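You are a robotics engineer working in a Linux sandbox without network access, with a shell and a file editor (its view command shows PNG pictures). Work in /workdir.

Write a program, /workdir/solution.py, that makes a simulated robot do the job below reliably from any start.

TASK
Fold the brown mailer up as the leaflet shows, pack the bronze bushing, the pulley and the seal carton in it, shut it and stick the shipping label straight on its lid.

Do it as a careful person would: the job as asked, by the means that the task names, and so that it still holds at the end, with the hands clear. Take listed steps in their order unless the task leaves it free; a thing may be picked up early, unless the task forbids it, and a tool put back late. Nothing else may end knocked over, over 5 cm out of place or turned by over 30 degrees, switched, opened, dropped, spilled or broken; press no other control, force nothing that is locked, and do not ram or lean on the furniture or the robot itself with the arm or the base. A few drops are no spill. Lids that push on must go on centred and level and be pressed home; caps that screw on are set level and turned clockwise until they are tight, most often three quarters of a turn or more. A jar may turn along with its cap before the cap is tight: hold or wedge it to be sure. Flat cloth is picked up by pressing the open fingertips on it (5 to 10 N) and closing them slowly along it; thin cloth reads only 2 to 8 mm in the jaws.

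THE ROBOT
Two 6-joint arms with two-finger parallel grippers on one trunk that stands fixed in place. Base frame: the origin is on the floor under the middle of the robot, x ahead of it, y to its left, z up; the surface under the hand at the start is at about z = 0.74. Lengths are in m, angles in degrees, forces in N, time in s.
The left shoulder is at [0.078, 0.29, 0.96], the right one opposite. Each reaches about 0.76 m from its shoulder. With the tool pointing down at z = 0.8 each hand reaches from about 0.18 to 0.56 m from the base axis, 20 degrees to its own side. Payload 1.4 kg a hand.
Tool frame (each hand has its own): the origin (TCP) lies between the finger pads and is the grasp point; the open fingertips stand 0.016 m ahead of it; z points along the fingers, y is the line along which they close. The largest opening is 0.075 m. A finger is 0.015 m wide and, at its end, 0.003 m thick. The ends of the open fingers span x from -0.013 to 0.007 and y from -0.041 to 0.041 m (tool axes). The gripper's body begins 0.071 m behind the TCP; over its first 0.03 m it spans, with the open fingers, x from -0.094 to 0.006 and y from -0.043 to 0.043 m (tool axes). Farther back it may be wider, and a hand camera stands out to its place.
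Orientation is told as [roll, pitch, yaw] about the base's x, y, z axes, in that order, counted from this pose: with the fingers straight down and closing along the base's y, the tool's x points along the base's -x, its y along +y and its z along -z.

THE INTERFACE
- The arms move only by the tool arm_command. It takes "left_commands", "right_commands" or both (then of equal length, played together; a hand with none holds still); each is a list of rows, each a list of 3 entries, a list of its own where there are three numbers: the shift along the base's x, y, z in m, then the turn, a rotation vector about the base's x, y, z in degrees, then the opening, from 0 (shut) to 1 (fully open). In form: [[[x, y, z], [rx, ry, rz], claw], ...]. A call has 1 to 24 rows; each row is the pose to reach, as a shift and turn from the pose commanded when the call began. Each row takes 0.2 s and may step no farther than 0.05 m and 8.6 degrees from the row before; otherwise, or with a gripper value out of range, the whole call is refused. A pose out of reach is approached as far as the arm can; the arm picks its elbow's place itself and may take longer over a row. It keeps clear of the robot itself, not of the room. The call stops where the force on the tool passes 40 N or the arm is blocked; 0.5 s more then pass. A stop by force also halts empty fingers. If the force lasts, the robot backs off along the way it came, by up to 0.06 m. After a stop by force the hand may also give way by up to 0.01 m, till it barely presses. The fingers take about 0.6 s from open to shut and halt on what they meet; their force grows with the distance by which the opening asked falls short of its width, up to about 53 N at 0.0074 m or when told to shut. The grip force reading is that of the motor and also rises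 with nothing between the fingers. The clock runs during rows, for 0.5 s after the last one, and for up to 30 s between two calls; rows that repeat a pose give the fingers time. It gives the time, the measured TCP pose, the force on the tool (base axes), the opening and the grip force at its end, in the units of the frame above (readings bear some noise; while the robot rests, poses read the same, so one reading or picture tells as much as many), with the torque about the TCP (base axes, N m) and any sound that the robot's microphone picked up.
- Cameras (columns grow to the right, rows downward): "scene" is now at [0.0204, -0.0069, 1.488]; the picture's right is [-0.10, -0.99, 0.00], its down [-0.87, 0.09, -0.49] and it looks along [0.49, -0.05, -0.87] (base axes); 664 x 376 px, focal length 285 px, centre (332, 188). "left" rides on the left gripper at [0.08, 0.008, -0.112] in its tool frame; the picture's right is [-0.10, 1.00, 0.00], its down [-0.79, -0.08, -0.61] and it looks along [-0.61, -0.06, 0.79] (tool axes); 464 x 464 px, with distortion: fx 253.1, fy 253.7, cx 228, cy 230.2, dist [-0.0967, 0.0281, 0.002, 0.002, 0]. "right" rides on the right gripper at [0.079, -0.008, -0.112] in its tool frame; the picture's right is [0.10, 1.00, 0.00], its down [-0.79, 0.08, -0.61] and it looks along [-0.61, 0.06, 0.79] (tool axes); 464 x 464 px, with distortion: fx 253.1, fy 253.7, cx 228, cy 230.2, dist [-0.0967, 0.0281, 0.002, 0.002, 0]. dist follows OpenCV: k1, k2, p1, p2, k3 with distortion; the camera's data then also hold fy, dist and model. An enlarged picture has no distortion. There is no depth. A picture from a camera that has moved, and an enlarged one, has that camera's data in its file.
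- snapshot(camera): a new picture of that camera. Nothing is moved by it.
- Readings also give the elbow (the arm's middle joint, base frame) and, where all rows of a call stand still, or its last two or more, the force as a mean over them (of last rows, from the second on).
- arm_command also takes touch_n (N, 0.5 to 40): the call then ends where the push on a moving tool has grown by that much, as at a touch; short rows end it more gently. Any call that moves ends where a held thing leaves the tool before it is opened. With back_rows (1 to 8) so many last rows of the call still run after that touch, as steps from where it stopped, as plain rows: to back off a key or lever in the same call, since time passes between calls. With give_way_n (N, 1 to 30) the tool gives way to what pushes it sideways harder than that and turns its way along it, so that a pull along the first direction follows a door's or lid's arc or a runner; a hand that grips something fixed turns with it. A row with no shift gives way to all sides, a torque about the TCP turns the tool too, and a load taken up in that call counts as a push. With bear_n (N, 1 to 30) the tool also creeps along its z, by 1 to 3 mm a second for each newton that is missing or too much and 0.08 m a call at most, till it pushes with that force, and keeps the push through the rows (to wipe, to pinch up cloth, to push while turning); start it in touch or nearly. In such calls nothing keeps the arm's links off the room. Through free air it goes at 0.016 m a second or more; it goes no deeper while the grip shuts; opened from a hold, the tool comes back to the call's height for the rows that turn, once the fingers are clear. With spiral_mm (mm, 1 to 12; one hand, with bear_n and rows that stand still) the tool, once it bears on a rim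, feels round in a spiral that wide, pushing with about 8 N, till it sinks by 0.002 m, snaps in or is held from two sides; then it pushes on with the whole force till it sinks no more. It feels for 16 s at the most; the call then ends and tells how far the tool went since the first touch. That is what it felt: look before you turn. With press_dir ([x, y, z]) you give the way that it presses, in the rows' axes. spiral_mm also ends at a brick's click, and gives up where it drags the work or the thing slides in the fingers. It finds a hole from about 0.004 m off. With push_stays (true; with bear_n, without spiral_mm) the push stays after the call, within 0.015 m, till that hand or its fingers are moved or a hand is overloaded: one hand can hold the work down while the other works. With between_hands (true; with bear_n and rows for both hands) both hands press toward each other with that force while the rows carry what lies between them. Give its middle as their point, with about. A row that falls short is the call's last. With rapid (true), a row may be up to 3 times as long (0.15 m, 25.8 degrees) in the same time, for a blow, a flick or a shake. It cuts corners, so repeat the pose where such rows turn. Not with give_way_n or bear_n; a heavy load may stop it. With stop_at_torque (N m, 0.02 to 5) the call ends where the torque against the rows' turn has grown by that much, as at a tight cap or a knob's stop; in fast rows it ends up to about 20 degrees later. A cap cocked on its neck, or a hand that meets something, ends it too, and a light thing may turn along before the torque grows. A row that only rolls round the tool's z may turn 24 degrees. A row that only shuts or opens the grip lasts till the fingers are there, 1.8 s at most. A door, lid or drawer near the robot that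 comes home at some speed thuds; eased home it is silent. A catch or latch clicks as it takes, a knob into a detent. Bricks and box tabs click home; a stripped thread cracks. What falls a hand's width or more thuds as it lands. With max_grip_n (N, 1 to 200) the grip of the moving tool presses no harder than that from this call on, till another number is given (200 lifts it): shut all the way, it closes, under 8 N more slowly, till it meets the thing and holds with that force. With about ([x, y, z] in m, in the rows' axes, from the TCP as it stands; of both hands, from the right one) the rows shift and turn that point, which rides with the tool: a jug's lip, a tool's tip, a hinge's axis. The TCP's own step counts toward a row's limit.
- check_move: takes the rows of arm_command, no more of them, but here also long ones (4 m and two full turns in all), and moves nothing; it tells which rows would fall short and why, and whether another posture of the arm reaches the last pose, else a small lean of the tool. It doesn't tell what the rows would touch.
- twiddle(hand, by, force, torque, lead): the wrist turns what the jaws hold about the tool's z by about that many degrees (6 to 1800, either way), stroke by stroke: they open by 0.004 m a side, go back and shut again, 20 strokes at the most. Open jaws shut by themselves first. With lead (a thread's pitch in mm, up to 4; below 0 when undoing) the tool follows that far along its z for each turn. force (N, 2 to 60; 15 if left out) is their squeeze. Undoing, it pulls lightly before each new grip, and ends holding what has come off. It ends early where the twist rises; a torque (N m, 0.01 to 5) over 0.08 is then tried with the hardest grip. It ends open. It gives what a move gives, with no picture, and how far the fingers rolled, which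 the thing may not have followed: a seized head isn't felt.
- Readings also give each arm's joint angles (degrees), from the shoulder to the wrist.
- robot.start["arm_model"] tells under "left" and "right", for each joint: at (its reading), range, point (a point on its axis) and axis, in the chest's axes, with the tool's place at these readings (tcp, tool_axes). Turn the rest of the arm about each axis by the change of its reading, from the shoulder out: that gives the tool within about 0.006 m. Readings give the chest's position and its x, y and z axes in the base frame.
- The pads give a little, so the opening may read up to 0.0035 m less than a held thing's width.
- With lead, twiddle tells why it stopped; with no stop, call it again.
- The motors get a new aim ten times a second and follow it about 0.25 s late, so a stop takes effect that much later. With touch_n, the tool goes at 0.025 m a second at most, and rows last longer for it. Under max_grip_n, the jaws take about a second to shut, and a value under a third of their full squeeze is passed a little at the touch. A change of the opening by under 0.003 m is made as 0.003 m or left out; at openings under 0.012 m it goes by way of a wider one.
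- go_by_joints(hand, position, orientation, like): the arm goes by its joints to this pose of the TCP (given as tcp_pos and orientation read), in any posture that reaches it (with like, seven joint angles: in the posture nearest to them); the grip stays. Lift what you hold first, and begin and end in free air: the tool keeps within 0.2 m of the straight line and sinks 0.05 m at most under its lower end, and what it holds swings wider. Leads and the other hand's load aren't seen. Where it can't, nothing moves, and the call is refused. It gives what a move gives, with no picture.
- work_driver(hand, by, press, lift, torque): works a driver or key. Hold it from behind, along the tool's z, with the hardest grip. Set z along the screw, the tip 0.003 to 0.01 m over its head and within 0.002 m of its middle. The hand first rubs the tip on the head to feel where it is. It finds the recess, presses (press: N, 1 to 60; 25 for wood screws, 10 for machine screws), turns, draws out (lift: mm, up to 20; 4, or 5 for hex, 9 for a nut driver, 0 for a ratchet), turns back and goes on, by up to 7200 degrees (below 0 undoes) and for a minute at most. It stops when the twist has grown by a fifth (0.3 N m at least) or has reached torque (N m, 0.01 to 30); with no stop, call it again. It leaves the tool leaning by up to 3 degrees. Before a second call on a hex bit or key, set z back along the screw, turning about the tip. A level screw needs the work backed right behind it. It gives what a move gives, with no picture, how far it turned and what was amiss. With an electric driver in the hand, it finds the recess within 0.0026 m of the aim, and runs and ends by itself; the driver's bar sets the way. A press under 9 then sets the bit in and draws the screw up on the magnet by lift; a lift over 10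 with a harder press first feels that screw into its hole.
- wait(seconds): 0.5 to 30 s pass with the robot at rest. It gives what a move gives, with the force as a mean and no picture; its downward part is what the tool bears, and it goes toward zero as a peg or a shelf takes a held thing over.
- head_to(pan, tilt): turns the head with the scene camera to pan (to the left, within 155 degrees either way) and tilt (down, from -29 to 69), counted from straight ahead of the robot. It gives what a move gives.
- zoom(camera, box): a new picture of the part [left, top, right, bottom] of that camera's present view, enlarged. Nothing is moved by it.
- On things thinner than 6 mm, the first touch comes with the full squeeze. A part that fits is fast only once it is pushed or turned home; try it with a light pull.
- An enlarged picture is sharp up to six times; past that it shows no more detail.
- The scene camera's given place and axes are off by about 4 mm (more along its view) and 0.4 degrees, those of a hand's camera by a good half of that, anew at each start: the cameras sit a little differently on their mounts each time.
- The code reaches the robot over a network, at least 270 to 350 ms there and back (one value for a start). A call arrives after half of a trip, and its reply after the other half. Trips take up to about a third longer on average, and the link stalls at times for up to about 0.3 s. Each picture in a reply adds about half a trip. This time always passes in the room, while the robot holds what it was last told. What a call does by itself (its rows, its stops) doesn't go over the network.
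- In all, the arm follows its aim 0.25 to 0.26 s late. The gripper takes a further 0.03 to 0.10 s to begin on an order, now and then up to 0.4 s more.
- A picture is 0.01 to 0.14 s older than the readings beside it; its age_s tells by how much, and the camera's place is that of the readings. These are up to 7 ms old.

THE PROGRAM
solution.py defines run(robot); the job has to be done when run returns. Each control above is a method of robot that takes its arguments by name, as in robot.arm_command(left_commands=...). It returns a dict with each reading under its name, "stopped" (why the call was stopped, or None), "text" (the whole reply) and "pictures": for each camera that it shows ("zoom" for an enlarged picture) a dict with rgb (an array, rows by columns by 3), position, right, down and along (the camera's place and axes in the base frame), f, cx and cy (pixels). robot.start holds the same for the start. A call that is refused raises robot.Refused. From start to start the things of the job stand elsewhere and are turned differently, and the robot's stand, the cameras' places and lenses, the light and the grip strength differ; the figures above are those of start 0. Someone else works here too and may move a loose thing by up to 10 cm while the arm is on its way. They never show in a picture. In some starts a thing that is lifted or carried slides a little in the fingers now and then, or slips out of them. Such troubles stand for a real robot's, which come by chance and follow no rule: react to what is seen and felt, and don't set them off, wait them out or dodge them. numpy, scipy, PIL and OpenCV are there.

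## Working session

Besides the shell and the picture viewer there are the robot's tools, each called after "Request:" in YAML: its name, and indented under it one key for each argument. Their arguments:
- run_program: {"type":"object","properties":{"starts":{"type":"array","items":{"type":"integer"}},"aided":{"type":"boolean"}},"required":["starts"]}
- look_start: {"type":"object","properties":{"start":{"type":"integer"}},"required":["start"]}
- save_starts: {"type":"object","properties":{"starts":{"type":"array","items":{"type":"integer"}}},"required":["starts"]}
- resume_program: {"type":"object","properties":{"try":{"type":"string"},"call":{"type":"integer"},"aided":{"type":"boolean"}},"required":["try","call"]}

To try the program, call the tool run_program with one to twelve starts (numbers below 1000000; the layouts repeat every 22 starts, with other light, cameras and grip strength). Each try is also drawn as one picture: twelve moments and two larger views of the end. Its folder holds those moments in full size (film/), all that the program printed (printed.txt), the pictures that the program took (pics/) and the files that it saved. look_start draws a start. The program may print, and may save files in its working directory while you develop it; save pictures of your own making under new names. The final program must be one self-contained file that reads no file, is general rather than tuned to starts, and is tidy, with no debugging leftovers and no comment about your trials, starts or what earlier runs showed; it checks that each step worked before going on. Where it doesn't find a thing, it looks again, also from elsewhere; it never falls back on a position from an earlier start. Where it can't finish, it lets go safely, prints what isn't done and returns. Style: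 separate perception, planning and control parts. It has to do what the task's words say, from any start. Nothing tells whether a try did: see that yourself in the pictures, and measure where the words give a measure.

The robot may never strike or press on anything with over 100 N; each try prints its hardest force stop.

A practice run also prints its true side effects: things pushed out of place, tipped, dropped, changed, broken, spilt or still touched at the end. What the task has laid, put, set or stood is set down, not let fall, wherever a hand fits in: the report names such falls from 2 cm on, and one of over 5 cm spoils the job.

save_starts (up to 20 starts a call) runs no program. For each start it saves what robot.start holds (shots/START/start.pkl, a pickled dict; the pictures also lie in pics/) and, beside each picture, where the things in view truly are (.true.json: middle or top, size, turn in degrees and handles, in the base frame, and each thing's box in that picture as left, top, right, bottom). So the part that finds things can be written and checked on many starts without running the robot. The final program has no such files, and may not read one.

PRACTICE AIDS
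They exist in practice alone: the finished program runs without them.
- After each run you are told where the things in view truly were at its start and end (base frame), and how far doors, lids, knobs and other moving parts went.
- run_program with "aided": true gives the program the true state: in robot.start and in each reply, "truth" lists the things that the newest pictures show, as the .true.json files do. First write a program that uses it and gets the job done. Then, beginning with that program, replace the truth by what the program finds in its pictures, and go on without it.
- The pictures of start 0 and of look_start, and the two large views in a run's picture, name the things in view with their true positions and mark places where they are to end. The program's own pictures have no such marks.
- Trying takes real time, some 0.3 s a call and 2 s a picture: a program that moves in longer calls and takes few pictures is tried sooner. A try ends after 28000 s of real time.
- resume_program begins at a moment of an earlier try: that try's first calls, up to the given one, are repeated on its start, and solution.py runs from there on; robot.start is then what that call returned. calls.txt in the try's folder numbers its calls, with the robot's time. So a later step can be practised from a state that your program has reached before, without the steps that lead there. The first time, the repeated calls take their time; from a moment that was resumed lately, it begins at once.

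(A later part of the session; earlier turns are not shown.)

```bash
cd /workdir && cat src/10_base.py src/20_arm.py
```

```text
"""Fold the mailer, pack it, shut it and label it."""
from typing import NamedTuple

import cv2
import numpy as np
from scipy.ndimage import map_coordinates
from scipy.optimize import minimize
from scipy.spatial.distance import cdist
from scipy.spatial.transform import Rotation

# ======================================================================================
# Geometry
# ======================================================================================

DEG = np.pi / 180
MM = 1e-3
TABLE_Z = 0.74
UP = np.array([0.0, 0.0, 1.0])
HANDS = ("left", "right")


class Failure(Exception):
    """A step of the job could not be done."""


def sin(degrees):
    return np.sin(degrees * DEG)


def cos(degrees):
    return np.cos(degrees * DEG)


def wrap(degrees):
    return (degrees + 180) % 360 - 180


def unit(vector):
    vector = np.array(vector, float)
    return vector / np.linalg.norm(vector)


def exp_rot(rotation_vector):
    return cv2.Rodrigues(np.array(rotation_vector, float))[0]


def log_rot(matrix):
    return Rotation.from_matrix(matrix).as_rotvec()


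def turn(axis, degrees):
    return exp_rot(unit(axis) * degrees * DEG)


def tool_axes(along, camera_side):
    """Axes of a tool whose fingers point along one direction, its camera toward another."""
    z = unit(along)
    x = unit(np.array(camera_side, float) - z * (z @ camera_side))
    return np.column_stack([x, np.cross(z, x), z])


def other(hand):
    return "right" if hand == "left" else "left"


# ======================================================================================
# The mailer: flat panels joined by creases
#
# Its own frame lies under the middle of the bottom: X to the right, Y toward the lid.
# ======================================================================================

CARD = 2.8 * MM
BOTTOM_X, BOTTOM_Y = 93.2, 51.7  # half sizes of the bottom, crease to crease, in mm


class Panel:
    def __init__(self, parent, pivot, axis, outline, mirror=(1, 1), slots=()):
        scale = np.array(mirror) * MM
        self.parent = parent
        self.pivot = np.r_[pivot * scale, CARD / 2]
        self.axis = np.array([axis[0] * mirror[1], axis[1] * mirror[0], 0.0])
        self.outline = np.array(outline) * scale
        self.slots = [np.array(slot) * scale for slot in slots]
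        hull = cv2.convexHull((self.outline / MM).astype(np.float32))[:, 0] * MM
        self.hull_normals = outward_normals(hull)
        self.hull_offsets = (self.hull_normals * hull).sum(1)

    def depth_inside(self, points):
        """How far points of the flat blank lie inside this panel (negative outside)."""
        return (self.hull_offsets - points @ self.hull_normals.T).min(-1)


def outward_normals(polygon):
    sides = np.roll(polygon, -1, 0) - polygon
    normals = sides[:, ::-1] * [1, -1] / np.linalg.norm(sides, axis=1)[:, None]
    return normals * np.sign((normals * (polygon - polygon.mean(0))).sum())


def symmetric(half, mirror=(-1, 1)):
    return list(half) + [(x * mirror[0], y * mirror[1]) for x, y in half[::-1]]


def make_panels():
    slots = [[(s * x, y) for x, y in symmetric([(85, 10.8), (89.7, 10.8)], (1, -1))] for s in (1, -1)]
    wall = [(91.2, 51.7), (91.2, 114.6)]
    notch = [(11, 114.6), (9.5, 109.1), (5.5, 105.1)]
    tuck = [(78, 214.2), (78, 249), (75, 260), (67, 268.5), (56, 271.8)]
    ear = [(90, 55), (134.5, 55), (138.3, 59), (138.3, 97), (114, 111.3), (90, 113.3)]
    wing = [(82, 117.7), (94, 119.5), (107, 127), (120.5, 138.7), (136.7, 159.5), (136.7, 189.5), (82, 208.6)]
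    outer = symmetric([(93.2, 51.7), (99, 53.3), (157.7, 53.3)], (1, -1))
    top = symmetric([(156.3, 49.2), (163, 49.2)], (1, -1))
    inner = symmetric([(163, 49.2), (225.6, 46.2)], (1, -1))
    along_x, along_y = (1, 0), (0, -1)
    panels = {
        "bottom": Panel(None, (0, 0), along_x, symmetric([(93.2, -51.7), (93.2, 51.7)]), slots=slots),
        "front wall": Panel("bottom", (0, 51.7), along_x, symmetric(wall + notch), (1, -1)),
        "back wall": Panel("bottom", (0, 51.7), along_x, symmetric(wall)),
        "lid": Panel("back wall", (0, 114.6), along_x, symmetric([(83.3, 114.6), (83.3, 215.3)])),
        "tuck flap": Panel("lid", (0, 214.2), along_x, symmetric(tuck)),
    }
    for side, s in (("left", -1), ("right", 1)):
        panels[side + " front ear"] = Panel("front wall", (90, 0), along_y, ear, (s, -1))
        panels[side + " back ear"] = Panel("back wall", (90, 0), along_y, ear, (s, 1))
        panels[side + " outer wall"] = Panel("bottom", (93.2, 0), along_y, outer, (s, 1))
        panels[side + " wall top"] = Panel(side + " outer wall", (156.3, 0), along_y, top, (s, 1))
        panels[side + " inner wall"] = Panel(side + " wall top", (163, 0), along_y, inner, (s, 1))
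        panels[side + " lid wing"] = Panel("lid", (82, 0), along_y, wing, (s, 1))
    return panels


PANELS = make_panels()
NAMES = list(PANELS)
CREASES = NAMES[1:]


def lineage(name):
    """The creases that move a panel."""
    return [] if name == "bottom" else lineage(PANELS[name].parent) + [name]


MOVED_BY = np.array([[crease in lineage(name) for crease in CREASES] for name in NAMES], float)


def sample_cut_edges(step=4 * MM):
    """Points on the cut edges of the flat blank: panel numbers, places, outward normals."""
    samples = []
    for number, (name, panel) in enumerate(PANELS.items()):
        joined = [p for n, p in PANELS.items() if p.parent == name or n == panel.parent]
        for polygon, sign in [(panel.outline, 1)] + [(slot, -1) for slot in panel.slots]:
            normals = sign * outward_normals(polygon)
            for a, b, normal in zip(polygon, np.roll(polygon, -1, 0), normals):
                count = int(np.linalg.norm(b - a) / step)
                for point in a + np.outer((np.arange(count) + 0.5) / max(count, 1), b - a):
                    if sign < 0 or all(p.depth_inside(point + normal * MM) < -0.3 * MM for p in joined):
                        samples.append((number, np.r_[point, CARD / 2], np.r_[normal, 0]))
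    return [np.array(column) for column in zip(*samples)]


EDGE_PANEL, EDGE_POINT, EDGE_NORMAL = sample_cut_edges()


class Mailer:
    """The mailer at one place with given fold angles."""

    def __init__(self, placement, angles):
        self.placement, self.origin = np.array(placement), np.array(placement[:3], float)
        self.yaw = wrap(placement[5] / DEG)
        self.axes = turn(UP, self.yaw)
        self.angles = dict(zip(CREASES, np.array(angles) / DEG))
        frames = {"bottom": (self.axes @ exp_rot([*placement[3:5], 0]), self.origin)}
        for name, angle in zip(CREASES, angles):
            panel = PANELS[name]
            rotation, shift = frames[panel.parent]
            fold = exp_rot(panel.axis * angle)
            frames[name] = (rotation @ fold, rotation @ (panel.pivot - fold @ panel.pivot) + shift)
        self.frames = frames
        self.rotations = np.array([frames[name][0] for name in NAMES])
        self.shifts = np.array([frames[name][1] for name in NAMES])

    def folded(self, angles):
        """The same mailer with some creases at other angles."""
        return Mailer(self.placement, [angles.get(name, self.angles[name]) * DEG for name in CREASES])

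    def at(self, x, y, z):
        """A place given in mm in the mailer's frame."""
        return self.origin + self.axes @ [x * MM, y * MM, z * MM]

    def way(self, x, y, z):
        """A direction given in the mailer's frame."""
        return self.axes @ np.array([x, y, z], float)

    def tool(self, wrist_side, camera_side):
        """Axes of a tool whose wrist and camera lie in these directions from its fingertips."""
        return tool_axes(-self.way(*wrist_side), self.way(*camera_side))

    def on_panel(self, name, x, y, z=0.0):
        """Where a place of the flat blank (in mm, z from the card's middle) is now."""
        rotation, shift = self.frames[name]
        return rotation @ [x * MM, y * MM, z * MM + CARD / 2] + shift

    def face(self, name):
        """The normal of a panel's inner face, which is the way it goes when folded."""
        return self.frames[name][0][:, 2]

    def distance(self, points, names=NAMES):
        """How far points are from the card."""
        nearest = np.full(points.shape[:-1], np.inf)
        for name in names:
            rotation, shift = self.frames[name]
            local = (points - shift) @ rotation
            height = np.abs(local[..., 2] - CARD / 2) - CARD / 2
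            near = height < np.minimum(nearest, 0.06)
            beside = np.maximum(-PANELS[name].depth_inside(local[near][:, :2]), 0)
            nearest[near] = np.minimum(nearest[near], np.hypot(beside, np.maximum(height[near], 0)))
        return nearest

    def first_hit(self, eye, targets, skip=None):
        """For rays from the eye through the targets: the nearest panel and its distance (1 = target)."""
        nearest, hit = np.full(len(targets), np.inf), np.full(len(targets), -1)
        for number, name in enumerate(NAMES):
            rotation, shift = self.frames[name]
            start, rays = (eye - shift) @ rotation, (targets - eye) @ rotation
            face = CARD if start[2] > CARD / 2 else 0.0
            reach = (face - start[2]) / np.where(np.abs(rays[:, 2]) < 1e-9, 1e-9, rays[:, 2])
            inside = PANELS[name].depth_inside(start[:2] + reach[:, None] * rays[:, :2]) > 0
            closer = inside & (reach > 0) & (reach < nearest) & (number != skip)
            nearest[closer], hit[closer] = reach[closer], number
        return hit, nearest


# ======================================================================================
# The arms: kinematics, errors of the readings, room taken up
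# ======================================================================================

FINGERTIP = np.array([0.0, 0.0, 0.016])
JAW_SPAN = 0.075
HAND_CAMERA = np.array([0.08, 0.0, -0.112])
DOWN = np.diag([-1.0, 1.0, -1.0])
SERVO_STIFFNESS = np.array([80.0, 80.0, 80.0, 10.0, 10.0, 10.0])  # N m per radian
JOINT_FRICTION = np.array([0.2, 1.0, 0.7, 0.45, 0.5, 0.5]) * DEG  # lag of a moving joint
LOAD_FRICTION = np.array([0, 0, 0, 0.4, 0.3, 0]) * DEG  # more lag for each N m that it bears
WRIST_DELAY = np.array([0, 0, 0, 0.6, 0.6, 0.6])  # rows by which a joint trails the shoulder

UPPER_ARM, FOREARM, FOREARM_BEND, WRIST_LINK = 0.264, np.hypot(0.245, 0.06), np.arctan2(0.06, 0.245), 0.074
WRIST_CENTRE = np.array([-0.044, 0.0, -0.1824])  # from the fingertips, along the tool's axes


def fill_finger():
    """Balls (x, y, z, radius in mm, from the fingertip) that fill one finger."""
    balls = []
    for depth, radius in ((1.5, 1.5), (5, 2.2), (10, 3), (17, 4), (26, 5.3), (37, 7.3), (51, 9.8), (68, 12.5)):
        back = np.interp(depth, [0, 9, 16, 36, 54, 64, 68], [-4, -10, -19, -37, -55, -75, -95])
        balls += [(x, radius, -depth, radius) for x in np.linspace(7 - radius, back + radius, 4 if depth < 60 else 5)]
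    return np.array(balls)


FINGER_BALLS = MM * fill_finger()
BODY_BALLS = MM * np.array(
    [(x, y, -94, 14) for x in range(-83, 0, 19) for y in (-33, -11, 11, 33)]
    + [(-44, 0, z, 31) for z in (-116, -141, -166, -191)]
    + [(x, 0, -136, 10) for x in (0, 20, 40, 58)]
    + [(80, 0, -134, 20)]
)


def hand_balls(width):
    finger = FINGER_BALLS + [0, width / 2, 0, 0]
    return np.vstack([finger, finger * [1, -1, 1, 1], BODY_BALLS])


def carried(balls, tips, axes):
    """Balls of the tool's frame at one pose or at many."""
    centres = balls[:, :3] @ np.swapaxes(axes, -1, -2) + tips[..., None, :]
    return np.concatenate([centres, np.broadcast_to(balls[:, 3:], centres.shape[:-1] + (1,))], -1)


class Chain:
    """The six joints of one arm."""

    def __init__(self, hand):
        self.side = 1 if hand == "left" else -1
        y, mirror = 0.3 * self.side, -self.side
        self.base = np.array([0.06, y, TABLE_Z])
        self.zero = np.radians([0, 0, 90, 90, 90, 0])
        self.limits = np.radians([[-148, 173], [-88, 118], [2, 175], [-88, 88], [2, 178], [-118, 118]])
        self.points = np.array(
            [[0.06, y, 0.919], [0.08, y, 0.96], [0.08, y, 1.224], [0.325, y, 1.284], [0.3645, y, 1.21], [0.325, y, 1.1747]]
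        )
        self.axes = np.array([[0, 0, mirror], [0, 1, 0], [0, 1, 0], [0, 1, 0], [-mirror, 0, 0], [0, 0, -mirror]], float)
        self.tcp = np.array([0.281, y, 1.0436])

    def forward(self, joints):
        """TCP, tool axes, and a point and the direction of each joint's axis."""
        rotation, shift, points, axes = np.eye(3), np.zeros(3), [], []
        for point, axis, angle in zip(self.points, self.axes, joints - self.zero):
            points.append(rotation @ point + shift)
            axes.append(rotation @ axis)
            step = exp_rot(axis * angle)
            rotation, shift = rotation @ step, rotation @ (point - step @ point) + shift
        return rotation @ self.tcp + shift, rotation @ DOWN, np.array(points), np.array(axes)

    def tip(self, joints):
        tcp, rotation = self.forward(joints)[:2]
        return tcp + rotation @ FINGERTIP, rotation

    def solve(self, tips, axes):
        """Joint angles that put the fingertips' middle at one pose or at many; NaN where it is too far."""
        wrist = tips + axes @ WRIST_CENTRE - self.base
        heading = np.arctan2(wrist[..., 1], wrist[..., 0])
        rotation = axes @ DOWN
        c, s = np.cos(heading)[..., None], np.sin(heading)[..., None]
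        ahead, left = c * rotation[..., 0, :] + s * rotation[..., 1, :], c * rotation[..., 1, :] - s * rotation[..., 0, :]
        pitch = np.arctan2(ahead[..., 2], rotation[..., 2, 2])
        out = np.hypot(wrist[..., 0], wrist[..., 1]) - 0.02 + WRIST_LINK * np.sin(pitch)
        up = wrist[..., 2] + TABLE_Z - 0.96 + WRIST_LINK * np.cos(pitch)
        cosine = (out ** 2 + up ** 2 - UPPER_ARM ** 2 - FOREARM ** 2) / (2 * UPPER_ARM * FOREARM)
        bend = np.arccos(np.where(np.abs(cosine) < 1, cosine, np.nan))
        shoulder = np.arctan2(out, up) - np.arctan2(FOREARM * np.sin(bend), UPPER_ARM + FOREARM * np.cos(bend))
        elbow = bend + FOREARM_BEND
        return np.stack([
            -self.side * heading, shoulder, elbow, pitch - shoulder - elbow + np.pi,
            np.pi / 2 - self.side * np.arcsin(np.clip(left[..., 2], -1, 1)), self.side * np.arctan2(left[..., 0], left[..., 1]),
        ], -1)

    def margin(self, joints):
        """Degrees left to the nearest joint limit."""
        return np.nan_to_num(np.minimum(joints - self.limits[:, 0], self.limits[:, 1] - joints).min(-1) / DEG, nan=-90)

    def weight_torques(self, joints):
        tcp, rotation, points, axes = self.forward(joints)
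        centres = [points[1:3].mean(0), points[2:4].mean(0), points[4], points[5], tcp - rotation @ [0.04, 0, 0.09]]
        masses = np.array([1.3, 1.0, 0.45, 0.35, 0.7])
        torques = np.zeros(6)
        for j in range(1, 6):
            lever = masses[j - 1:] @ (np.array(centres[j - 1:]) - points[j])
            torques[j] = 9.81 * (axes[j][1] * lever[0] - axes[j][0] * lever[1])
        return torques

    def tip_slopes(self, joints):
        """The fingertips' shift for each joint's turn, one row a joint."""
        tcp, rotation, points, axes = self.forward(joints)
        return np.cross(axes, tcp + rotation @ FINGERTIP - points)

    def push_torques(self, joints, force):
        return self.tip_slopes(joints) @ force

    def friction(self, joints):
        return JOINT_FRICTION + LOAD_FRICTION * np.abs(self.weight_torques(joints))

    def link_balls(self, joints):
        """Balls (x, y, z, radius) that fill the links, for one posture or for many."""
        heading = -self.side * joints[..., :1]

        def along(angle):
            return np.concatenate([np.sin(angle) * np.cos(heading), np.sin(angle) * np.sin(heading), np.cos(angle)], -1)

        pitch = joints[..., 1:4].sum(-1, keepdims=True) - np.pi
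        shoulder = self.base + 0.22 * UP + 0.02 * along(0 * pitch + np.pi / 2)
        elbow = shoulder + UPPER_ARM * along(joints[..., 1:2])
        wrist = elbow + FOREARM * along(joints[..., 1:2] + joints[..., 2:3] - FOREARM_BEND)
        centre = wrist - WRIST_LINK * along(pitch)
        motor = centre + 0.04 * along(pitch + np.pi / 2)
        links = ((motor, centre, 0.04, 2), (wrist, motor, 0.042, 3), (elbow, wrist, 0.045, 7), (shoulder, elbow, 0.045, 5))
        return np.concatenate([
            np.concatenate([np.linspace(a, b, count, axis=-2), np.full(a.shape[:-1] + (count, 1), radius)], -1)
            for a, b, radius, count in links
        ], -2)

    def balls(self, joints, width):
        """Balls that fill the whole arm: the fingers first, then the hand and the links."""
        return np.vstack([carried(hand_balls(width), *self.tip(joints)), self.link_balls(joints)])


CHAINS = {hand: Chain(hand) for hand in HANDS}


def gaps(balls, others):
    """How far each ball is from the nearest of some others."""
    flat = balls.reshape(-1, 4)
    return ((cdist(flat[:, :3], others[:, :3]) - others[:, 3]).min(1) - flat[:, 3]).reshape(balls.shape[:-1])


def gap_between(balls, others):
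    return gaps(balls, others).min()
```

```bash
cd /workdir && cat src/30_belief.py src/35_edges.py
```

```text
# ======================================================================================
# Perception: one estimate of the mailer, the cameras and the arms' reading errors
# ======================================================================================


class Camera:
    def __init__(self, picture, position, axes):
        self.picture, self.position, self.axes = picture, position, axes
        self.height, self.width = picture["rgb"].shape[:2]

    def project(self, points):
        local = (points - self.position) @ self.axes
        depth = np.maximum(local[..., 2], 1e-3)
        x, y = local[..., 0] / depth, local[..., 1] / depth
        if "dist" in self.picture:
            k1, k2, p1, p2, _ = self.picture["dist"]
            r2 = np.minimum(x * x + y * y, 2.5)
            gain = 1 + k1 * r2 + k2 * r2 * r2
            x, y = (x * gain + 2 * p1 * x * y + p2 * (r2 + 2 * x * x),
                    y * gain + p1 * (r2 + 2 * y * y) + 2 * p2 * x * y)
        f = self.picture["f"]
        return np.stack([self.picture["cx"] + f * x, self.picture["cy"] + self.picture.get("fy", f) * y], -1)

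    def shows(self, pixels, border=3):
        return ((pixels >= border) & (pixels <= [self.width - 1 - border, self.height - 1 - border])).all(-1)

    def moved(self, twist, centre):
        rotation = exp_rot(twist[:3])
        return Camera(self.picture, rotation @ (self.position - centre) + centre + twist[3:], rotation @ self.axes)


class View:
    """A picture with the arms' readings at that moment."""

    def __init__(self, name, picture, joints, widths):
        self.name, self.picture, self.joints, self.widths = name, picture, joints, widths
        self.position = np.array(picture["position"], float)
        axes = np.column_stack([picture["right"], picture["down"], picture["along"]])
        self.axes = Rotation.from_matrix(axes).as_matrix()
        logs = np.log(cv2.GaussianBlur(picture["rgb"].astype(np.float32), (0, 0), 0.6) + 4)
        self.light = logs[..., 1]
        self.warmth = cv2.GaussianBlur(logs[..., 0] - logs[..., 2], (0, 0), 1.0)
        self.redness = cv2.GaussianBlur(logs[..., 0] - logs[..., 1], (0, 0), 0.8)


def read(image, pixels):
    return map_coordinates(image, [pixels[..., 1], pixels[..., 0]], order=1, mode="nearest")


PLACEMENT, ANGLES, SCENE_MOUNT = slice(0, 6), slice(6, 22), slice(22, 28)
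OFFSETS = {"left": slice(28, 34), "right": slice(46, 52)}
FLEX = {"left": slice(34, 40), "right": slice(52, 58)}
HAND_MOUNT = {"left": slice(40, 46), "right": slice(58, 64)}
BASE_SHIFT = {"left": slice(64, 67), "right": slice(67, 70)}
STATE_SIZE = 70


class Belief:
    """Mean and covariance of the mailer's place and folds, the camera mounts and the joints' errors."""

    def __init__(self):
        self.mean, spread = np.zeros(STATE_SIZE), np.zeros(STATE_SIZE)
        self.mean[2] = TABLE_Z
        spread[PLACEMENT] = [0.01, 0.01, 0.1 * MM, 0.03 * DEG, 0.03 * DEG, 3 * DEG]
        spread[ANGLES] = 0.05 * DEG
        spread[SCENE_MOUNT] = [0.4 * DEG] * 3 + [5 * MM] * 3
        for hand in HANDS:
            spread[OFFSETS[hand]] = 2.5 * DEG
            self.mean[FLEX[hand]] = np.array([0.08, 0.08, 0.08, 0.3, 0.3, 0.3]) * DEG
            spread[FLEX[hand]] = np.array([0.01, 0.08, 0.1, 0.25, 0.2, 0.01]) * DEG
            spread[HAND_MOUNT[hand]] = [0.25 * DEG] * 3 + [2.5 * MM] * 3
            spread[BASE_SHIFT[hand]] = 6 * MM
        self.cov = np.diag(spread ** 2)
        self.card_warmth = {}

    def mailer(self, state=None):
        state = self.mean if state is None else state
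        return Mailer(state[PLACEMENT], state[ANGLES])

    def loosen(self, index, spread, value=None):
        """Forget what was known of one number."""
        self.cov[index, :] = self.cov[:, index] = 0
        self.cov[index, index] = spread ** 2
        if value is not None:
            self.mean[index] = value

    def expect_place(self, shift, degrees, centre=None, yaw=None):
        for axis in (0, 1):
            self.loosen(axis, shift, None if centre is None else centre[axis])
        self.loosen(5, degrees * DEG, None if yaw is None else yaw * DEG)

    def expect_fold(self, crease, spread, angle=None):
        self.loosen(ANGLES.start + CREASES.index(crease), spread * DEG, None if angle is None else angle * DEG)

    def joint_errors(self, hand, joints, state=None):
        """True joint angles less those read, for an arm that bears only its own weight."""
        state = self.mean if state is None else state
        return state[OFFSETS[hand]] + state[FLEX[hand]] * CHAINS[hand].weight_torques(joints)

    def camera(self, view, state=None, play=np.zeros(6)):
        """The true camera of a view, and how its turn and shift depend on the state and the joints' play."""
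        state = self.mean if state is None else state
        slopes = np.zeros((6, STATE_SIZE))
        if view.name == "scene":
            slopes[:, SCENE_MOUNT] = np.eye(6)
            camera = Camera(view.picture, view.position, view.axes)
            return camera.moved(state[SCENE_MOUNT] + 0.1 * play, view.position), slopes, 0.1 * np.eye(6)
        chain, joints = CHAINS[view.name], view.joints[view.name]
        read_tcp, read_axes = chain.forward(joints)[:2]
        tcp, axes, points, joint_axes = chain.forward(joints + self.joint_errors(view.name, joints, state) + play)
        mount = state[HAND_MOUNT[view.name]]
        position = tcp + axes @ (read_axes.T @ (view.position - read_tcp) + mount[3:])
        by_joint = np.vstack([joint_axes.T, np.cross(joint_axes, position - points).T])
        slopes[:, OFFSETS[view.name]] = by_joint
        slopes[:, FLEX[view.name]] = by_joint * chain.weight_torques(joints)
        slopes[:, HAND_MOUNT[view.name]] = np.kron(np.eye(2), axes)
        slopes[3:, BASE_SHIFT[view.name]] = np.eye(3)
        position = position + state[BASE_SHIFT[view.name]]
        return Camera(view.picture, position, axes @ exp_rot(mount[:3]) @ read_axes.T @ view.axes), slopes, by_joint

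    def robot_balls(self, view, state=None):
        state = self.mean if state is None else state
        return np.vstack([
            CHAINS[hand].balls(joints + self.joint_errors(hand, joints, state), view.widths[hand])
            + np.r_[state[BASE_SHIFT[hand]], 0]
            for hand, joints in view.joints.items()
        ])


JOINT_PLAY = np.array([0.12, 0.12, 0.15, 0.2, 0.2, 0.25]) * DEG


def hidden_by_balls(eye, points, balls, margin):
    """Which points have one of the balls in front of them."""
    balls = balls[np.linalg.norm(balls[:, :3] - eye, axis=1) > balls[:, 3] + 0.035]
    rays = points - eye
    lengths = np.linalg.norm(rays, axis=1)[:, None]
    centres = balls[:, :3] - eye
    along = (rays / lengths) @ centres.T
    across = (centres ** 2).sum(1) - along ** 2
    return ((across < (balls[:, 3] + margin) ** 2) & (along > 0) & (along < lengths + balls[:, 3])).any(1)


class Outline:
    """The cut edges of the mailer that a camera should see."""

    def __init__(self, mailer, camera, balls=None):
        rotations = mailer.rotations[EDGE_PANEL]
        points = np.einsum("nij,nj->ni", rotations, EDGE_POINT) + mailer.shifts[EDGE_PANEL]
        outward = np.einsum("nij,nj->ni", rotations, EDGE_NORMAL)
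        faces = rotations[:, :, 2]
        to_eye = camera.position - points
        distances = np.linalg.norm(to_eye, axis=1)
        facing = (faces * to_eye).sum(1) / distances
        points = points + faces * np.sign(facing)[:, None] * CARD / 2
        pixels = camera.project(points)
        keep = camera.shows(pixels, 5) & (np.abs(facing) > 0.12) & ((points - camera.position) @ camera.axes[:, 2] > 0.03)
        keep[keep] = mailer.first_hit(camera.position, (points - outward * MM)[keep], EDGE_PANEL[keep])[1] > 1 - 2 * MM / distances[keep]
        if balls is not None:
            keep[keep] = ~hidden_by_balls(camera.position, points[keep], balls, 2 * MM)
        self.panels, self.points, self.pixels = EDGE_PANEL[keep], points[keep], pixels[keep]
        outward, faces = outward[keep], faces[keep]
        self.outward = outward
        tangents = camera.project(self.points + np.cross(outward, faces) * MM) - self.pixels
        normals = tangents[:, ::-1] * [1, -1] / np.linalg.norm(tangents, axis=1)[:, None]
        inward = camera.project(self.points - outward * MM) - self.pixels
        self.normals = -normals * np.sign((inward * normals).sum(1))[:, None]
        self.scale = camera.picture["f"] / distances[keep]  # pixels per metre
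        self.gradients = np.stack(
            [((camera.project(self.points + step) - self.pixels) * self.normals).sum(1) / MM for step in np.eye(3) * MM], 1
        )

    def slopes(self, mailer, camera, camera_slopes, play_slopes):
        """How far each edge moves outward in the picture with the state and with the joints' play."""
        by_twist = -np.c_[np.cross(self.points - camera.position, self.gradients), self.gradients]
        slopes = by_twist @ camera_slopes
        slopes[:, :3] += self.gradients
        slopes[:, 3:6] += np.cross(self.points - mailer.origin, self.gradients) @ mailer.axes
        for column, name in enumerate(CREASES):
            rotation, shift = mailer.frames[name]
            pivot, axis = rotation @ PANELS[name].pivot + shift, rotation @ PANELS[name].axis
            swing = np.cross(self.points - pivot, self.gradients) @ axis
            slopes[:, ANGLES.start + column] = swing * MOVED_BY[self.panels, column]
        return slopes, by_twist @ play_slopes


def find_edges(view, outline, reach, card_warmth, candidates=3):
    """Offsets (pixels, outward) and strengths of the likeliest card edges near each predicted one."""
    half = 3
    spacing = np.maximum(0.5, reach * outline.scale / 14)[:, None]
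    steps = np.arange(-14 - half, 15 + half)
    pixels = outline.pixels[:, None] + (steps * spacing)[..., None] * outline.normals[:, None]
    sideways = (outline.normals[:, ::-1] * [1, -1] * (1.2 * MM * outline.scale)[:, None])[:, None]
    light, warmth = (
        sum(read(image, pixels + k * sideways) for k in (-1, 0, 1)) / 3 for image in (view.light, view.warmth)
    )
    count = len(steps) - 2 * half
    inside = sum(light[:, k:k + count] for k in range(half)) / half
    outside = sum(light[:, half + 1 + k:half + 1 + k + count] for k in range(half)) / half
    strength = inside - outside
    warm = warmth > card_warmth - 0.22
    strength *= warm[:, :count] & warm[:, -count:]
    peaks = (strength[:, 1:-1] >= strength[:, :-2]) & (strength[:, 1:-1] > strength[:, 2:]) & (strength[:, 1:-1] > 0.08)
    ranked = np.argsort(-np.where(peaks, strength[:, 1:-1], 0), axis=1)[:, :candidates]
    before, at, after = (np.take_along_axis(strength, ranked + k, 1) for k in range(3))
    offsets = (ranked + 1 - 14 + 0.5 * (before - after) / np.minimum(before - 2 * at + after, -1e-6)) * spacing
    found = np.take_along_axis(peaks, ranked, 1)
    return np.where(found, offsets, 1e3), np.where(found, at, 0)


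def fit_edges(belief, views, start=None, reaches=(8, 5, 3, 2)):
    """Fit the mailer's edges to the views. Returns the new mean and covariance and how well each panel matched."""
    size = STATE_SIZE + 6 * len(views)
    prior = np.r_[belief.mean, np.zeros(size - STATE_SIZE)]
    information = np.diag(np.r_[np.zeros(STATE_SIZE), np.tile(JOINT_PLAY ** -2, len(views))])
    information[:STATE_SIZE, :STATE_SIZE] = np.linalg.inv(belief.cov)
    state = prior.copy()
    if start is not None:
        state[:len(start)] = start
    for reach in reaches:
        mailer, blocks = belief.mailer(state), []
        for number, view in enumerate(views):
            play = slice(STATE_SIZE + 6 * number, STATE_SIZE + 6 * number + 6)
            camera, camera_slopes, play_slopes = belief.camera(view, state, state[play])
            outline = Outline(mailer, camera, belief.robot_balls(view, state))
            slopes = np.zeros((len(outline.points), size))
            slopes[:, :STATE_SIZE], slopes[:, play] = outline.slopes(mailer, camera, camera_slopes, play_slopes)
            offsets, strengths = find_edges(view, outline, reach * MM, belief.card_warmth[view.name])
            noise = np.hypot(0.4, 0.3 * MM * outline.scale)
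            blocks.append((slopes, offsets, strengths, noise, reach * MM * outline.scale, outline.panels))
        slopes, offsets, strengths, noise, window, panels = (np.concatenate(part) for part in zip(*blocks))
        step, rows = np.zeros(size), np.arange(len(noise))
        for share in (0.6, 0.45, 0.3, 0.22, 0.16, 0.12):
            width = np.maximum(1.5 * noise, share * window)[:, None]
            misses = offsets - (slopes @ step)[:, None]
            support = np.minimum(strengths / 0.25, 1) / (1 + (misses / width) ** 2) ** 2
            best = support.argmax(1)
            weights = 0.25 * support[rows, best] / np.maximum(noise, 0.5 * width[:, 0]) ** 2
            total = information + (slopes.T * weights) @ slopes
            step = np.linalg.solve(total, information @ (prior - state) + slopes.T @ (weights * offsets[rows, best]))
        state += step
    matched = np.abs(misses[rows, best]) < 2.5 * noise
    matches = {name: (int(matched[panels == n].sum()), int((panels == n).sum())) for n, name in enumerate(NAMES)}
    return state[:STATE_SIZE], np.linalg.inv(total)[:STATE_SIZE, :STATE_SIZE], matches


def match_share(matches, names=NAMES):
    matched, seen = np.sum([matches[name] for name in names], axis=0)
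    return matched / max(seen, 1)


def card_contrast(view):
    """A picture that is 1 on what looks like card, -1 on the table and 0 on what has no warm colour."""
    warm = view.warmth > np.percentile(view.warmth, 85) - 0.33
    warm = cv2.erode(warm.astype(np.uint8), np.ones((3, 3))) > 0
    levels = np.clip(np.exp(view.light[warm]), 0, 255).astype(np.uint8)
    threshold = np.log(cv2.threshold(levels, 0, 255, cv2.THRESH_OTSU)[0] + 1)
    contrast = np.where(warm, np.clip((view.light - threshold) / 0.15, -1, 1), 0).astype(np.float32)
    return contrast, float(np.median(view.warmth[contrast > 0.9]))


def flat_rim():
    """Points and normals of the flat blank's outer rim."""
    beyond = EDGE_POINT[:, :2] + 6 * MM * EDGE_NORMAL[:, :2]
    free = np.all([panel.depth_inside(beyond) < 0 for panel in PANELS.values()], axis=0)
    return EDGE_POINT[free], EDGE_NORMAL[free]


RIM_POINT, RIM_NORMAL = flat_rim()


def search_flat_blank(belief, view):
    """Middle, yaw and score (1 at best) of the flat blank, sought over the whole table."""
    cell, low = 4 * MM, np.array([-0.05, -0.6])
    grid = np.stack(np.meshgrid(np.arange(250), np.arange(300), indexing="ij"), -1) * cell + low
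    camera = belief.camera(view)[0]
    pixels = camera.project(np.dstack([grid, np.full(grid.shape[:2], TABLE_Z + CARD)]))
    contrast, belief.card_warmth[view.name] = card_contrast(view)
    top_view = cv2.GaussianBlur(read(contrast, pixels) * camera.shows(pixels), (0, 0), 1.0).astype(np.float32)
    best = (-1, None, None)
    for yaw in range(-180, 180, 3):
        kernel = np.zeros((151, 151), np.float32)
        for depth, sign in ((-7 * MM, 1), (7 * MM, -1)):
            cells = np.round((RIM_POINT + depth * RIM_NORMAL) @ turn(UP, yaw).T / cell).astype(int) + 75
            np.add.at(kernel, (cells[:, 0], cells[:, 1]), sign / (2 * len(cells)))
        scores = cv2.filter2D(top_view, -1, kernel, borderType=cv2.BORDER_CONSTANT)
        index = np.unravel_index(scores.argmax(), scores.shape)
        if scores[index] > best[0]:
            best = (float(scores[index]), grid[index], yaw)
    return best


def align_hand_view(belief, view):
    """A state under which a hand camera's picture of the flat blank roughly fits."""
    contrast, belief.card_warmth[view.name] = card_contrast(view)
    mailer = belief.mailer()
    camera, slopes, _ = belief.camera(view)
    spread = slopes @ belief.cov @ slopes.T + np.diag([0.2 * DEG] * 3 + [MM] * 3) ** 2
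    root = np.linalg.cholesky(spread)
    points, normals = RIM_POINT @ mailer.axes.T + mailer.origin, RIM_NORMAL @ mailer.axes.T
    error = np.zeros(6)
    for blur, depth in ((10, 15 * MM), (5, 8 * MM), (2, 4 * MM)):
        image = cv2.GaussianBlur(contrast, (0, 0), blur)

        def cost(guess):
            moved = camera.moved(root @ guess, camera.position)
            inner, outer = moved.project(points - depth * normals), moved.project(points + depth * normals)
            seen = moved.shows(inner) & moved.shows(outer)
            return 0.003 * guess @ guess - np.mean((read(image, inner) - read(image, outer)) * seen)

        error = minimize(cost, error, method="BFGS", options=dict(eps=0.02, maxiter=40)).x
    return belief.mean + belief.cov @ slopes.T @ np.linalg.solve(spread, root @ error)
```

```bash
cd /workdir && cat src/50_rig.py src/55_eyes.py src/60_plans.py
```

```text
# ======================================================================================
# Control: moving the fingertips to true poses with soft arms
# ======================================================================================

NO_PUSH = np.zeros(3)
ROWS_PER_CALL = 24


class Stopped(Failure):
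    """The robot ended a move early."""


class Aim(NamedTuple):
    """A waypoint of the fingertips' middle. What is None stays as it was; a push must be repeated."""
    tip: np.ndarray = None
    axes: np.ndarray = None
    width: float = None
    push: np.ndarray = NO_PUSH


class Row(NamedTuple):
    """One step of an arm: the joint readings wanted and the command that brings them about."""
    wanted: np.ndarray
    command: np.ndarray
    width: float
    push: np.ndarray
    sliding: np.ndarray  # which way each joint last slid, -1 to 1


class Arm:
    def __init__(self, hand, belief, reply):
        self.hand, self.chain, self.belief = hand, CHAINS[hand], belief
        self.read(reply)
        self.row = Row(self.joints, self.joints, min(self.width, JAW_SPAN), NO_PUSH, np.zeros(6))

    def read(self, reply):
        self.joints = np.delete(reply[self.hand + "_joint angles"], 2) * DEG
        self.width = reply[self.hand + "_gripper_width"]
        self.force = np.array(reply[self.hand + "_contact_force"])

    def stay_here(self):
        self.row = Row(self.joints, self.joints, self.row.width, NO_PUSH, np.zeros(6))

    def errors(self, joints, push):
        """True joint angles less those read, while the fingertips push with a force."""
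        bending = self.belief.mean[FLEX[self.hand]] * self.chain.push_torques(joints, push)
        return self.belief.joint_errors(self.hand, joints) - bending

    def pose_at(self, joints, push=NO_PUSH):
        tip, axes = self.chain.tip(joints + self.errors(joints, push))
        return tip + self.belief.mean[BASE_SHIFT[self.hand]], axes

    def pose(self):
        """Where the fingertips are."""
        return self.pose_at(self.joints, self.row.push)

    def aim(self):
        """Where the fingertips were last sent."""
        return Aim(*self.pose_at(self.row.wanted, self.row.push), self.row.width, self.row.push)

    def postures(self, tips, axes):
        """About the joint readings for many poses at once."""
        return self.chain.solve(tips - self.belief.mean[BASE_SHIFT[self.hand]], axes) - self.belief.mean[OFFSETS[self.hand]]

    def joints_for(self, tip, axes, push=NO_PUSH):
        """The joint readings at which the fingertips truly have a pose, or None."""
        true = self.chain.solve(tip - self.belief.mean[BASE_SHIFT[self.hand]], axes)
        if np.isnan(true).any():
            return None
        joints = true - self.errors(true - self.errors(true, push), push)
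        return joints if self.chain.margin(joints) > 0 else None

    def balls(self, joints=None, width=None):
        """The room that the arm takes up, now or at other readings."""
        joints, width = self.joints if joints is None else joints, self.width if width is None else width
        return self.chain.balls(joints + self.errors(joints, NO_PUSH), width) + np.r_[self.belief.mean[BASE_SHIFT[self.hand]], 0]

    def row_after(self, last, wanted, width, push):
        sliding = np.clip(last.sliding + (wanted - last.wanted) / (0.25 * DEG), -1, 1)
        command = wanted + sliding * self.chain.friction(wanted) + self.chain.push_torques(wanted, push) / SERVO_STIFFNESS
        return Row(wanted, command, width, push, sliding)

    def line(self, last, start, end, count):
        """Rows along a straight line between two aims."""
        rows, swing = [], log_rot(end.axes @ start.axes.T)
        for share in np.arange(1, count + 1) / count:
            tip, push = start.tip + share * (end.tip - start.tip), start.push + share * (end.push - start.push)
            wanted = self.joints_for(tip, exp_rot(share * swing) @ start.axes, push)
            if wanted is None:
                raise Failure(f"the {self.hand} hand cannot reach {np.round(tip, 3)}")
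            last = self.row_after(last, wanted, start.width + share * (end.width - start.width), push)
            rows.append(last)
        return rows

    def sweep(self, last, wanted, width):
        """Rows along a straight line of the joints."""
        first, count = last, int(np.abs(wanted - last.wanted).max() / (6 * DEG)) + 1
        rows = []
        for share in np.arange(1, count + 1) / count:
            last = self.row_after(last, first.wanted + share * (wanted - first.wanted), width, NO_PUSH)
            rows.append(last)
        return rows

    def miss(self):
        """From the fingertips to their aim, along the tool's axes."""
        tip, axes = self.pose()
        return (self.aim().tip - tip) @ axes

    def correction(self):
        """A row that takes out, with the wrist, what the sticking of the joints has left across the tool."""
        row, change = self.row, np.zeros(6)
        slopes = self.chain.tip_slopes(self.joints)[3:5] @ self.pose()[1][:, :2]
        change[3:5] = np.linalg.solve(slopes @ slopes.T + 1e-4 * np.eye(2), slopes @ self.miss()[:2])
        moved = np.abs(change) > 0.15 * DEG
        onward = moved & (change * row.sliding > 0)
        command = np.where(onward, row.command + change, row.command)
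        command = np.where(moved & ~onward, self.joints + change + np.sign(change) * self.chain.friction(self.joints), command)
        return row._replace(command=command, sliding=np.where(moved, np.sign(change), row.sliding))

    def step_between(self, first, second):
        """The shift and turn (degrees) of the commanded TCP from one row to another."""
        (start, start_axes), (end, end_axes) = (self.chain.forward(row.command)[:2] for row in (first, second))
        return end - start, log_rot(end_axes @ start_axes.T) / DEG


class Rig:
    """The robot's controls, in true poses."""

    def __init__(self, robot, belief):
        self.robot = robot
        self.arms = {hand: Arm(hand, belief, robot.start) for hand in HANDS}

    def take(self, reply):
        for arm in self.arms.values():
            arm.read(reply)
        return reply

    def play(self, rows, hold=0, **options):
        """Run rows for one or both hands, then rest for some more."""
        count = max(map(len, rows.values())) + hold
        padded = [self.led(hand_rows + hand_rows[-1:] * (count - len(hand_rows))) for hand_rows in rows.values()]
        arms = [self.arms[hand] for hand in rows]
        steps = self.shortened(arms, zip(*padded))
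        for first in range(0, len(steps), ROWS_PER_CALL):
            part = steps[first:first + ROWS_PER_CALL]
            commands = {
                arm.hand + "_commands": [
                    [*(v.tolist() for v in arm.step_between(arm.row, row)), float(np.clip(row.width / JAW_SPAN, 0, 1))]
                    for row in arm_rows
                ]
                for arm, arm_rows in zip(arms, zip(*part))
            }
            reply = self.take(self.robot.arm_command(**commands, **options))
            for arm, row in zip(arms, part[-1]):
                arm.row = row
            trouble = reply["stopped"] or next((f"{key}: {reply[key]}" for key in reply if "reach" in key), None)
            if trouble:
                for arm in arms:
                    arm.stay_here()
                raise Stopped(trouble)
        return reply

    @staticmethod
    def led(rows):
        """The same rows with the slow wrist joints commanded a little early."""
        return [a._replace(command=a.command + WRIST_DELAY * (b.wanted - a.wanted)) for a, b in zip(rows, rows[1:] + rows[-1:])]

    @staticmethod
    def shortened(arms, steps):
        """The same steps, with those divided that are longer than the robot allows."""
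        result, last = [], [arm.row for arm in arms]
        for step in steps:
            sizes = [arm.step_between(a, b) for arm, a, b in zip(arms, last, step)]
            count = 1 + int(max(max(np.linalg.norm(shift) / 0.046, np.linalg.norm(swing) / 8.0) for shift, swing in sizes))
            for share in np.arange(1, count + 1) / count:
                result.append([b._replace(command=a.command + share * (b.command - a.command)) for a, b in zip(last, step)])
            last = step
        return result

    def move_together(self, paths, step=20 * MM, spin=5.0, hold=0, **options):
        """Lead the hands through equally many aims, in straight lines of at most step and spin a row."""
        starts = {hand: self.arms[hand].aim() for hand in paths}
        rows = {hand: [self.arms[hand].row] for hand in paths}
        for aims in zip(*paths.values()):
            ends, count = {}, 1
            for (hand, start), aim in zip(starts.items(), aims):
                end = ends[hand] = Aim(*(old if new is None else new for old, new in zip(start, aim)))
                count = max(count, np.linalg.norm(end.tip - start.tip) / step, np.linalg.norm(end.push - start.push) / 4,
                            np.linalg.norm(log_rot(end.axes @ start.axes.T)) / DEG / spin)
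            for hand in paths:
                rows[hand] += self.arms[hand].line(rows[hand][-1], starts[hand], ends[hand], int(np.ceil(count - 0.01)))
            starts = ends
        return self.play({hand: rows[hand][1:] for hand in paths}, hold, **options)

    def move(self, hand, *aims, **options):
        return self.move_together({hand: aims}, **options)

    def swing(self, goals, hold=0):
        """Take hands through free air to far-off aims, joint by joint."""
        rows = {}
        for hand, aim in goals.items():
            arm = self.arms[hand]
            wanted = arm.joints_for(aim.tip, aim.axes)
            if wanted is None:
                raise Failure(f"the {hand} hand cannot reach {np.round(aim.tip, 3)}")
            rows[hand] = arm.sweep(arm.row, wanted, arm.row.width if aim.width is None else aim.width)
        self.play(rows, hold)

    def settle(self, *hands, within=1.2 * MM, tries=3):
        """Work hands that hang free closer to their aims."""
        for _ in range(tries):
            arms = [self.arms[hand] for hand in hands]
            rows = {arm.hand: [arm.correction()] for arm in arms if np.linalg.norm(arm.miss()[:2]) > within}
            if not rows:
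                return
            self.play(rows, hold=1)

    def view(self, name, box=None):
        """A new picture of a camera, or of a part of its field."""
        if box is None:
            picture = self.robot.snapshot(camera=name)["pictures"][name]
        else:
            picture = self.robot.zoom(camera=name, box=[int(round(side)) for side in box])["pictures"]["zoom"]
        return View(name, picture, {hand: arm.joints for hand, arm in self.arms.items()},
                    {hand: arm.width for hand, arm in self.arms.items()})

    def turn_head(self, pan, tilt):
        self.take(self.robot.head_to(pan=pan, tilt=tilt))


# ======================================================================================
# Perception in action: taking the pictures that the estimate needs
# ======================================================================================


class Eyes:
    def __init__(self, rig, belief):
        self.rig, self.belief = rig, belief
        self.overview = None

    def survey(self, pan=0.0, tilt=56.0):
        self.rig.turn_head(pan, tilt)
        self.overview = self.rig.view("scene")
        return self.overview

    def close_view(self, place, radius):
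        """An enlarged picture of the scene round a place."""
        camera = self.belief.camera(self.overview)[0]
        size = np.array([camera.width, camera.height])
        half = min(camera.picture["f"] * radius / np.linalg.norm(place - camera.position), camera.height / 2)
        middle = np.clip(camera.project(place), half, size - half)
        return self.rig.view("scene", np.r_[middle - half, middle + half])

    def update(self, views, start=None, reaches=(8, 5, 3, 2)):
        """Take views into the estimate if the mailer's edges fit them. Returns the share that fitted."""
        mean, cov, matches = fit_edges(self.belief, views, start, reaches)
        if match_share(matches) > 0.6:
            self.belief.mean, self.belief.cov = mean, cov
        return match_share(matches)

    def find_flat_blank(self, near):
        view = self.close_view(near, 0.27)
        _, centre, yaw = search_flat_blank(self.belief, view)
        self.belief.expect_place(0.02, 5, centre, yaw)
        return self.update([view]) > 0.6

    def calibrate_with(self, hand):
        view = self.rig.view(hand)
        return self.update([view], align_hand_view(self.belief, view), (5, 3, 2)) > 0.6


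# ======================================================================================
# Planning
# ======================================================================================


def rest_aim(hand, width=0.0):
    """Out of the scene camera's way."""
    side = CHAINS[hand].side
    return Aim(np.array([0.26, 0.50 * side, 0.96]), turn(UP, 20 * side) @ DOWN, width)


def ready_aim(hand, width=0.0):
    return Aim(np.array([0.30, 0.32 * CHAINS[hand].side, 0.95]), DOWN, width)


def leaning(toward, lean, camera_side):
    """Axes of a tool whose wrist leans from the vertical toward a level direction."""
    level = unit([toward[0], toward[1], 0])
    return turn(np.cross(UP, level), lean) @ tool_axes(-UP, unit([camera_side[0], camera_side[1], 0]))


def free_sweep(arm, start, end, other_balls):
    """Whether an arm keeps off the other one and off whatever may stand on the table between two postures."""
    for joints in np.linspace(start, end, 8):
        balls = arm.chain.balls(joints, 0.0)
        floor = TABLE_Z + np.where(balls[:, 1] < -0.04, 0.11, 0.05)
        if (balls[:, 2] - balls[:, 3] < floor).any() or balls[:, 0].max() > 0.64 or gap_between(balls, other_balls) < 0.05:
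            return False
    return True


def calibration_aims(arm, other_arm, mailer, count):
    """Poses from which a hand's camera sees the flat blank, with the joints set as differently as may be."""
    random, options = np.random.default_rng(0), []
    other_balls = other_arm.chain.balls(other_arm.joints, other_arm.width)
    for _ in range(400):
        axes = leaning(random.normal(size=2), random.uniform(0, 55), random.normal(size=2))
        gaze = axes @ [-0.61, 0, 0.79]
        tip = mailer.at(0, 25, 0) - random.uniform(0.22, 0.36) * gaze + axes @ (FINGERTIP - HAND_CAMERA)
        joints = arm.joints_for(tip, axes) if gaze[2] < -0.6 and tip[2] > TABLE_Z + 0.06 else None
        if joints is not None and arm.chain.margin(joints) > 8 and free_sweep(arm, arm.joints, joints, other_balls):
            options.append((joints, Aim(tip, axes)))
    visited, aims = [arm.joints], []
    while options and len(aims) < count:
        novelty = [min(np.linalg.norm((joints - seen) * [1, 1, 1, 1, 1.5, 0.5]) for seen in visited) for joints, _ in options]
        joints, aim = options.pop(int(np.argmax(novelty)))
        if free_sweep(arm, visited[-1], joints, other_balls):
            visited.append(joints)
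            aims.append(aim)
    return aims


TURNING_POINT = np.array([0.0, 35.0, 0.0])  # the middle of the flat blank's outline, in mm


def drag_paths(aims, shift, swing, force):
    """Aims with which two fingertips pressed on the card turn it about their middle and shift it."""
    middle = np.mean([aim.tip for aim in aims.values()], axis=0)
    shares = np.linspace(0, 1, max(3, int(abs(swing) / 10) + 2))
    paths = {}
    for hand, aim in aims.items():
        tips = np.array([middle + share * shift + turn(UP, share * swing) @ (aim.tip - middle) for share in shares])
        drags = np.gradient(tips, axis=0)
        drags = 0.55 * force * drags / np.maximum(np.linalg.norm(drags, axis=1), 2 * MM)[:, None]
        paths[hand] = [
            Aim(tip, turn(UP, share * swing) @ aim.axes, 0.0, drag - force * UP)
            for share, tip, drag in zip(shares, tips, drags)
        ]
    return paths


def drag_grips(pivot, shift, swing):
    """Where and how the two fingertips are set on the flat blank for a drag."""
    across = turn(UP, -swing / 2) @ [0, 0.1, 0]
    aims = {"left": Aim(pivot + across, DOWN), "right": Aim(pivot - across, DOWN)}
    for hand, path in drag_paths(aims, shift, swing, 0.0).items():
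        to_base = CHAINS[hand].base - np.array([aim.tip for aim in path])
        lean = np.interp(np.linalg.norm(to_base, axis=1).max(), [0.40, 0.62], [12, 42])
        aims[hand] = Aim(aims[hand].tip, turn(UP, -swing / 2) @ leaning(to_base.mean(0), lean, to_base.mean(0)), 0.0)
    return aims
```

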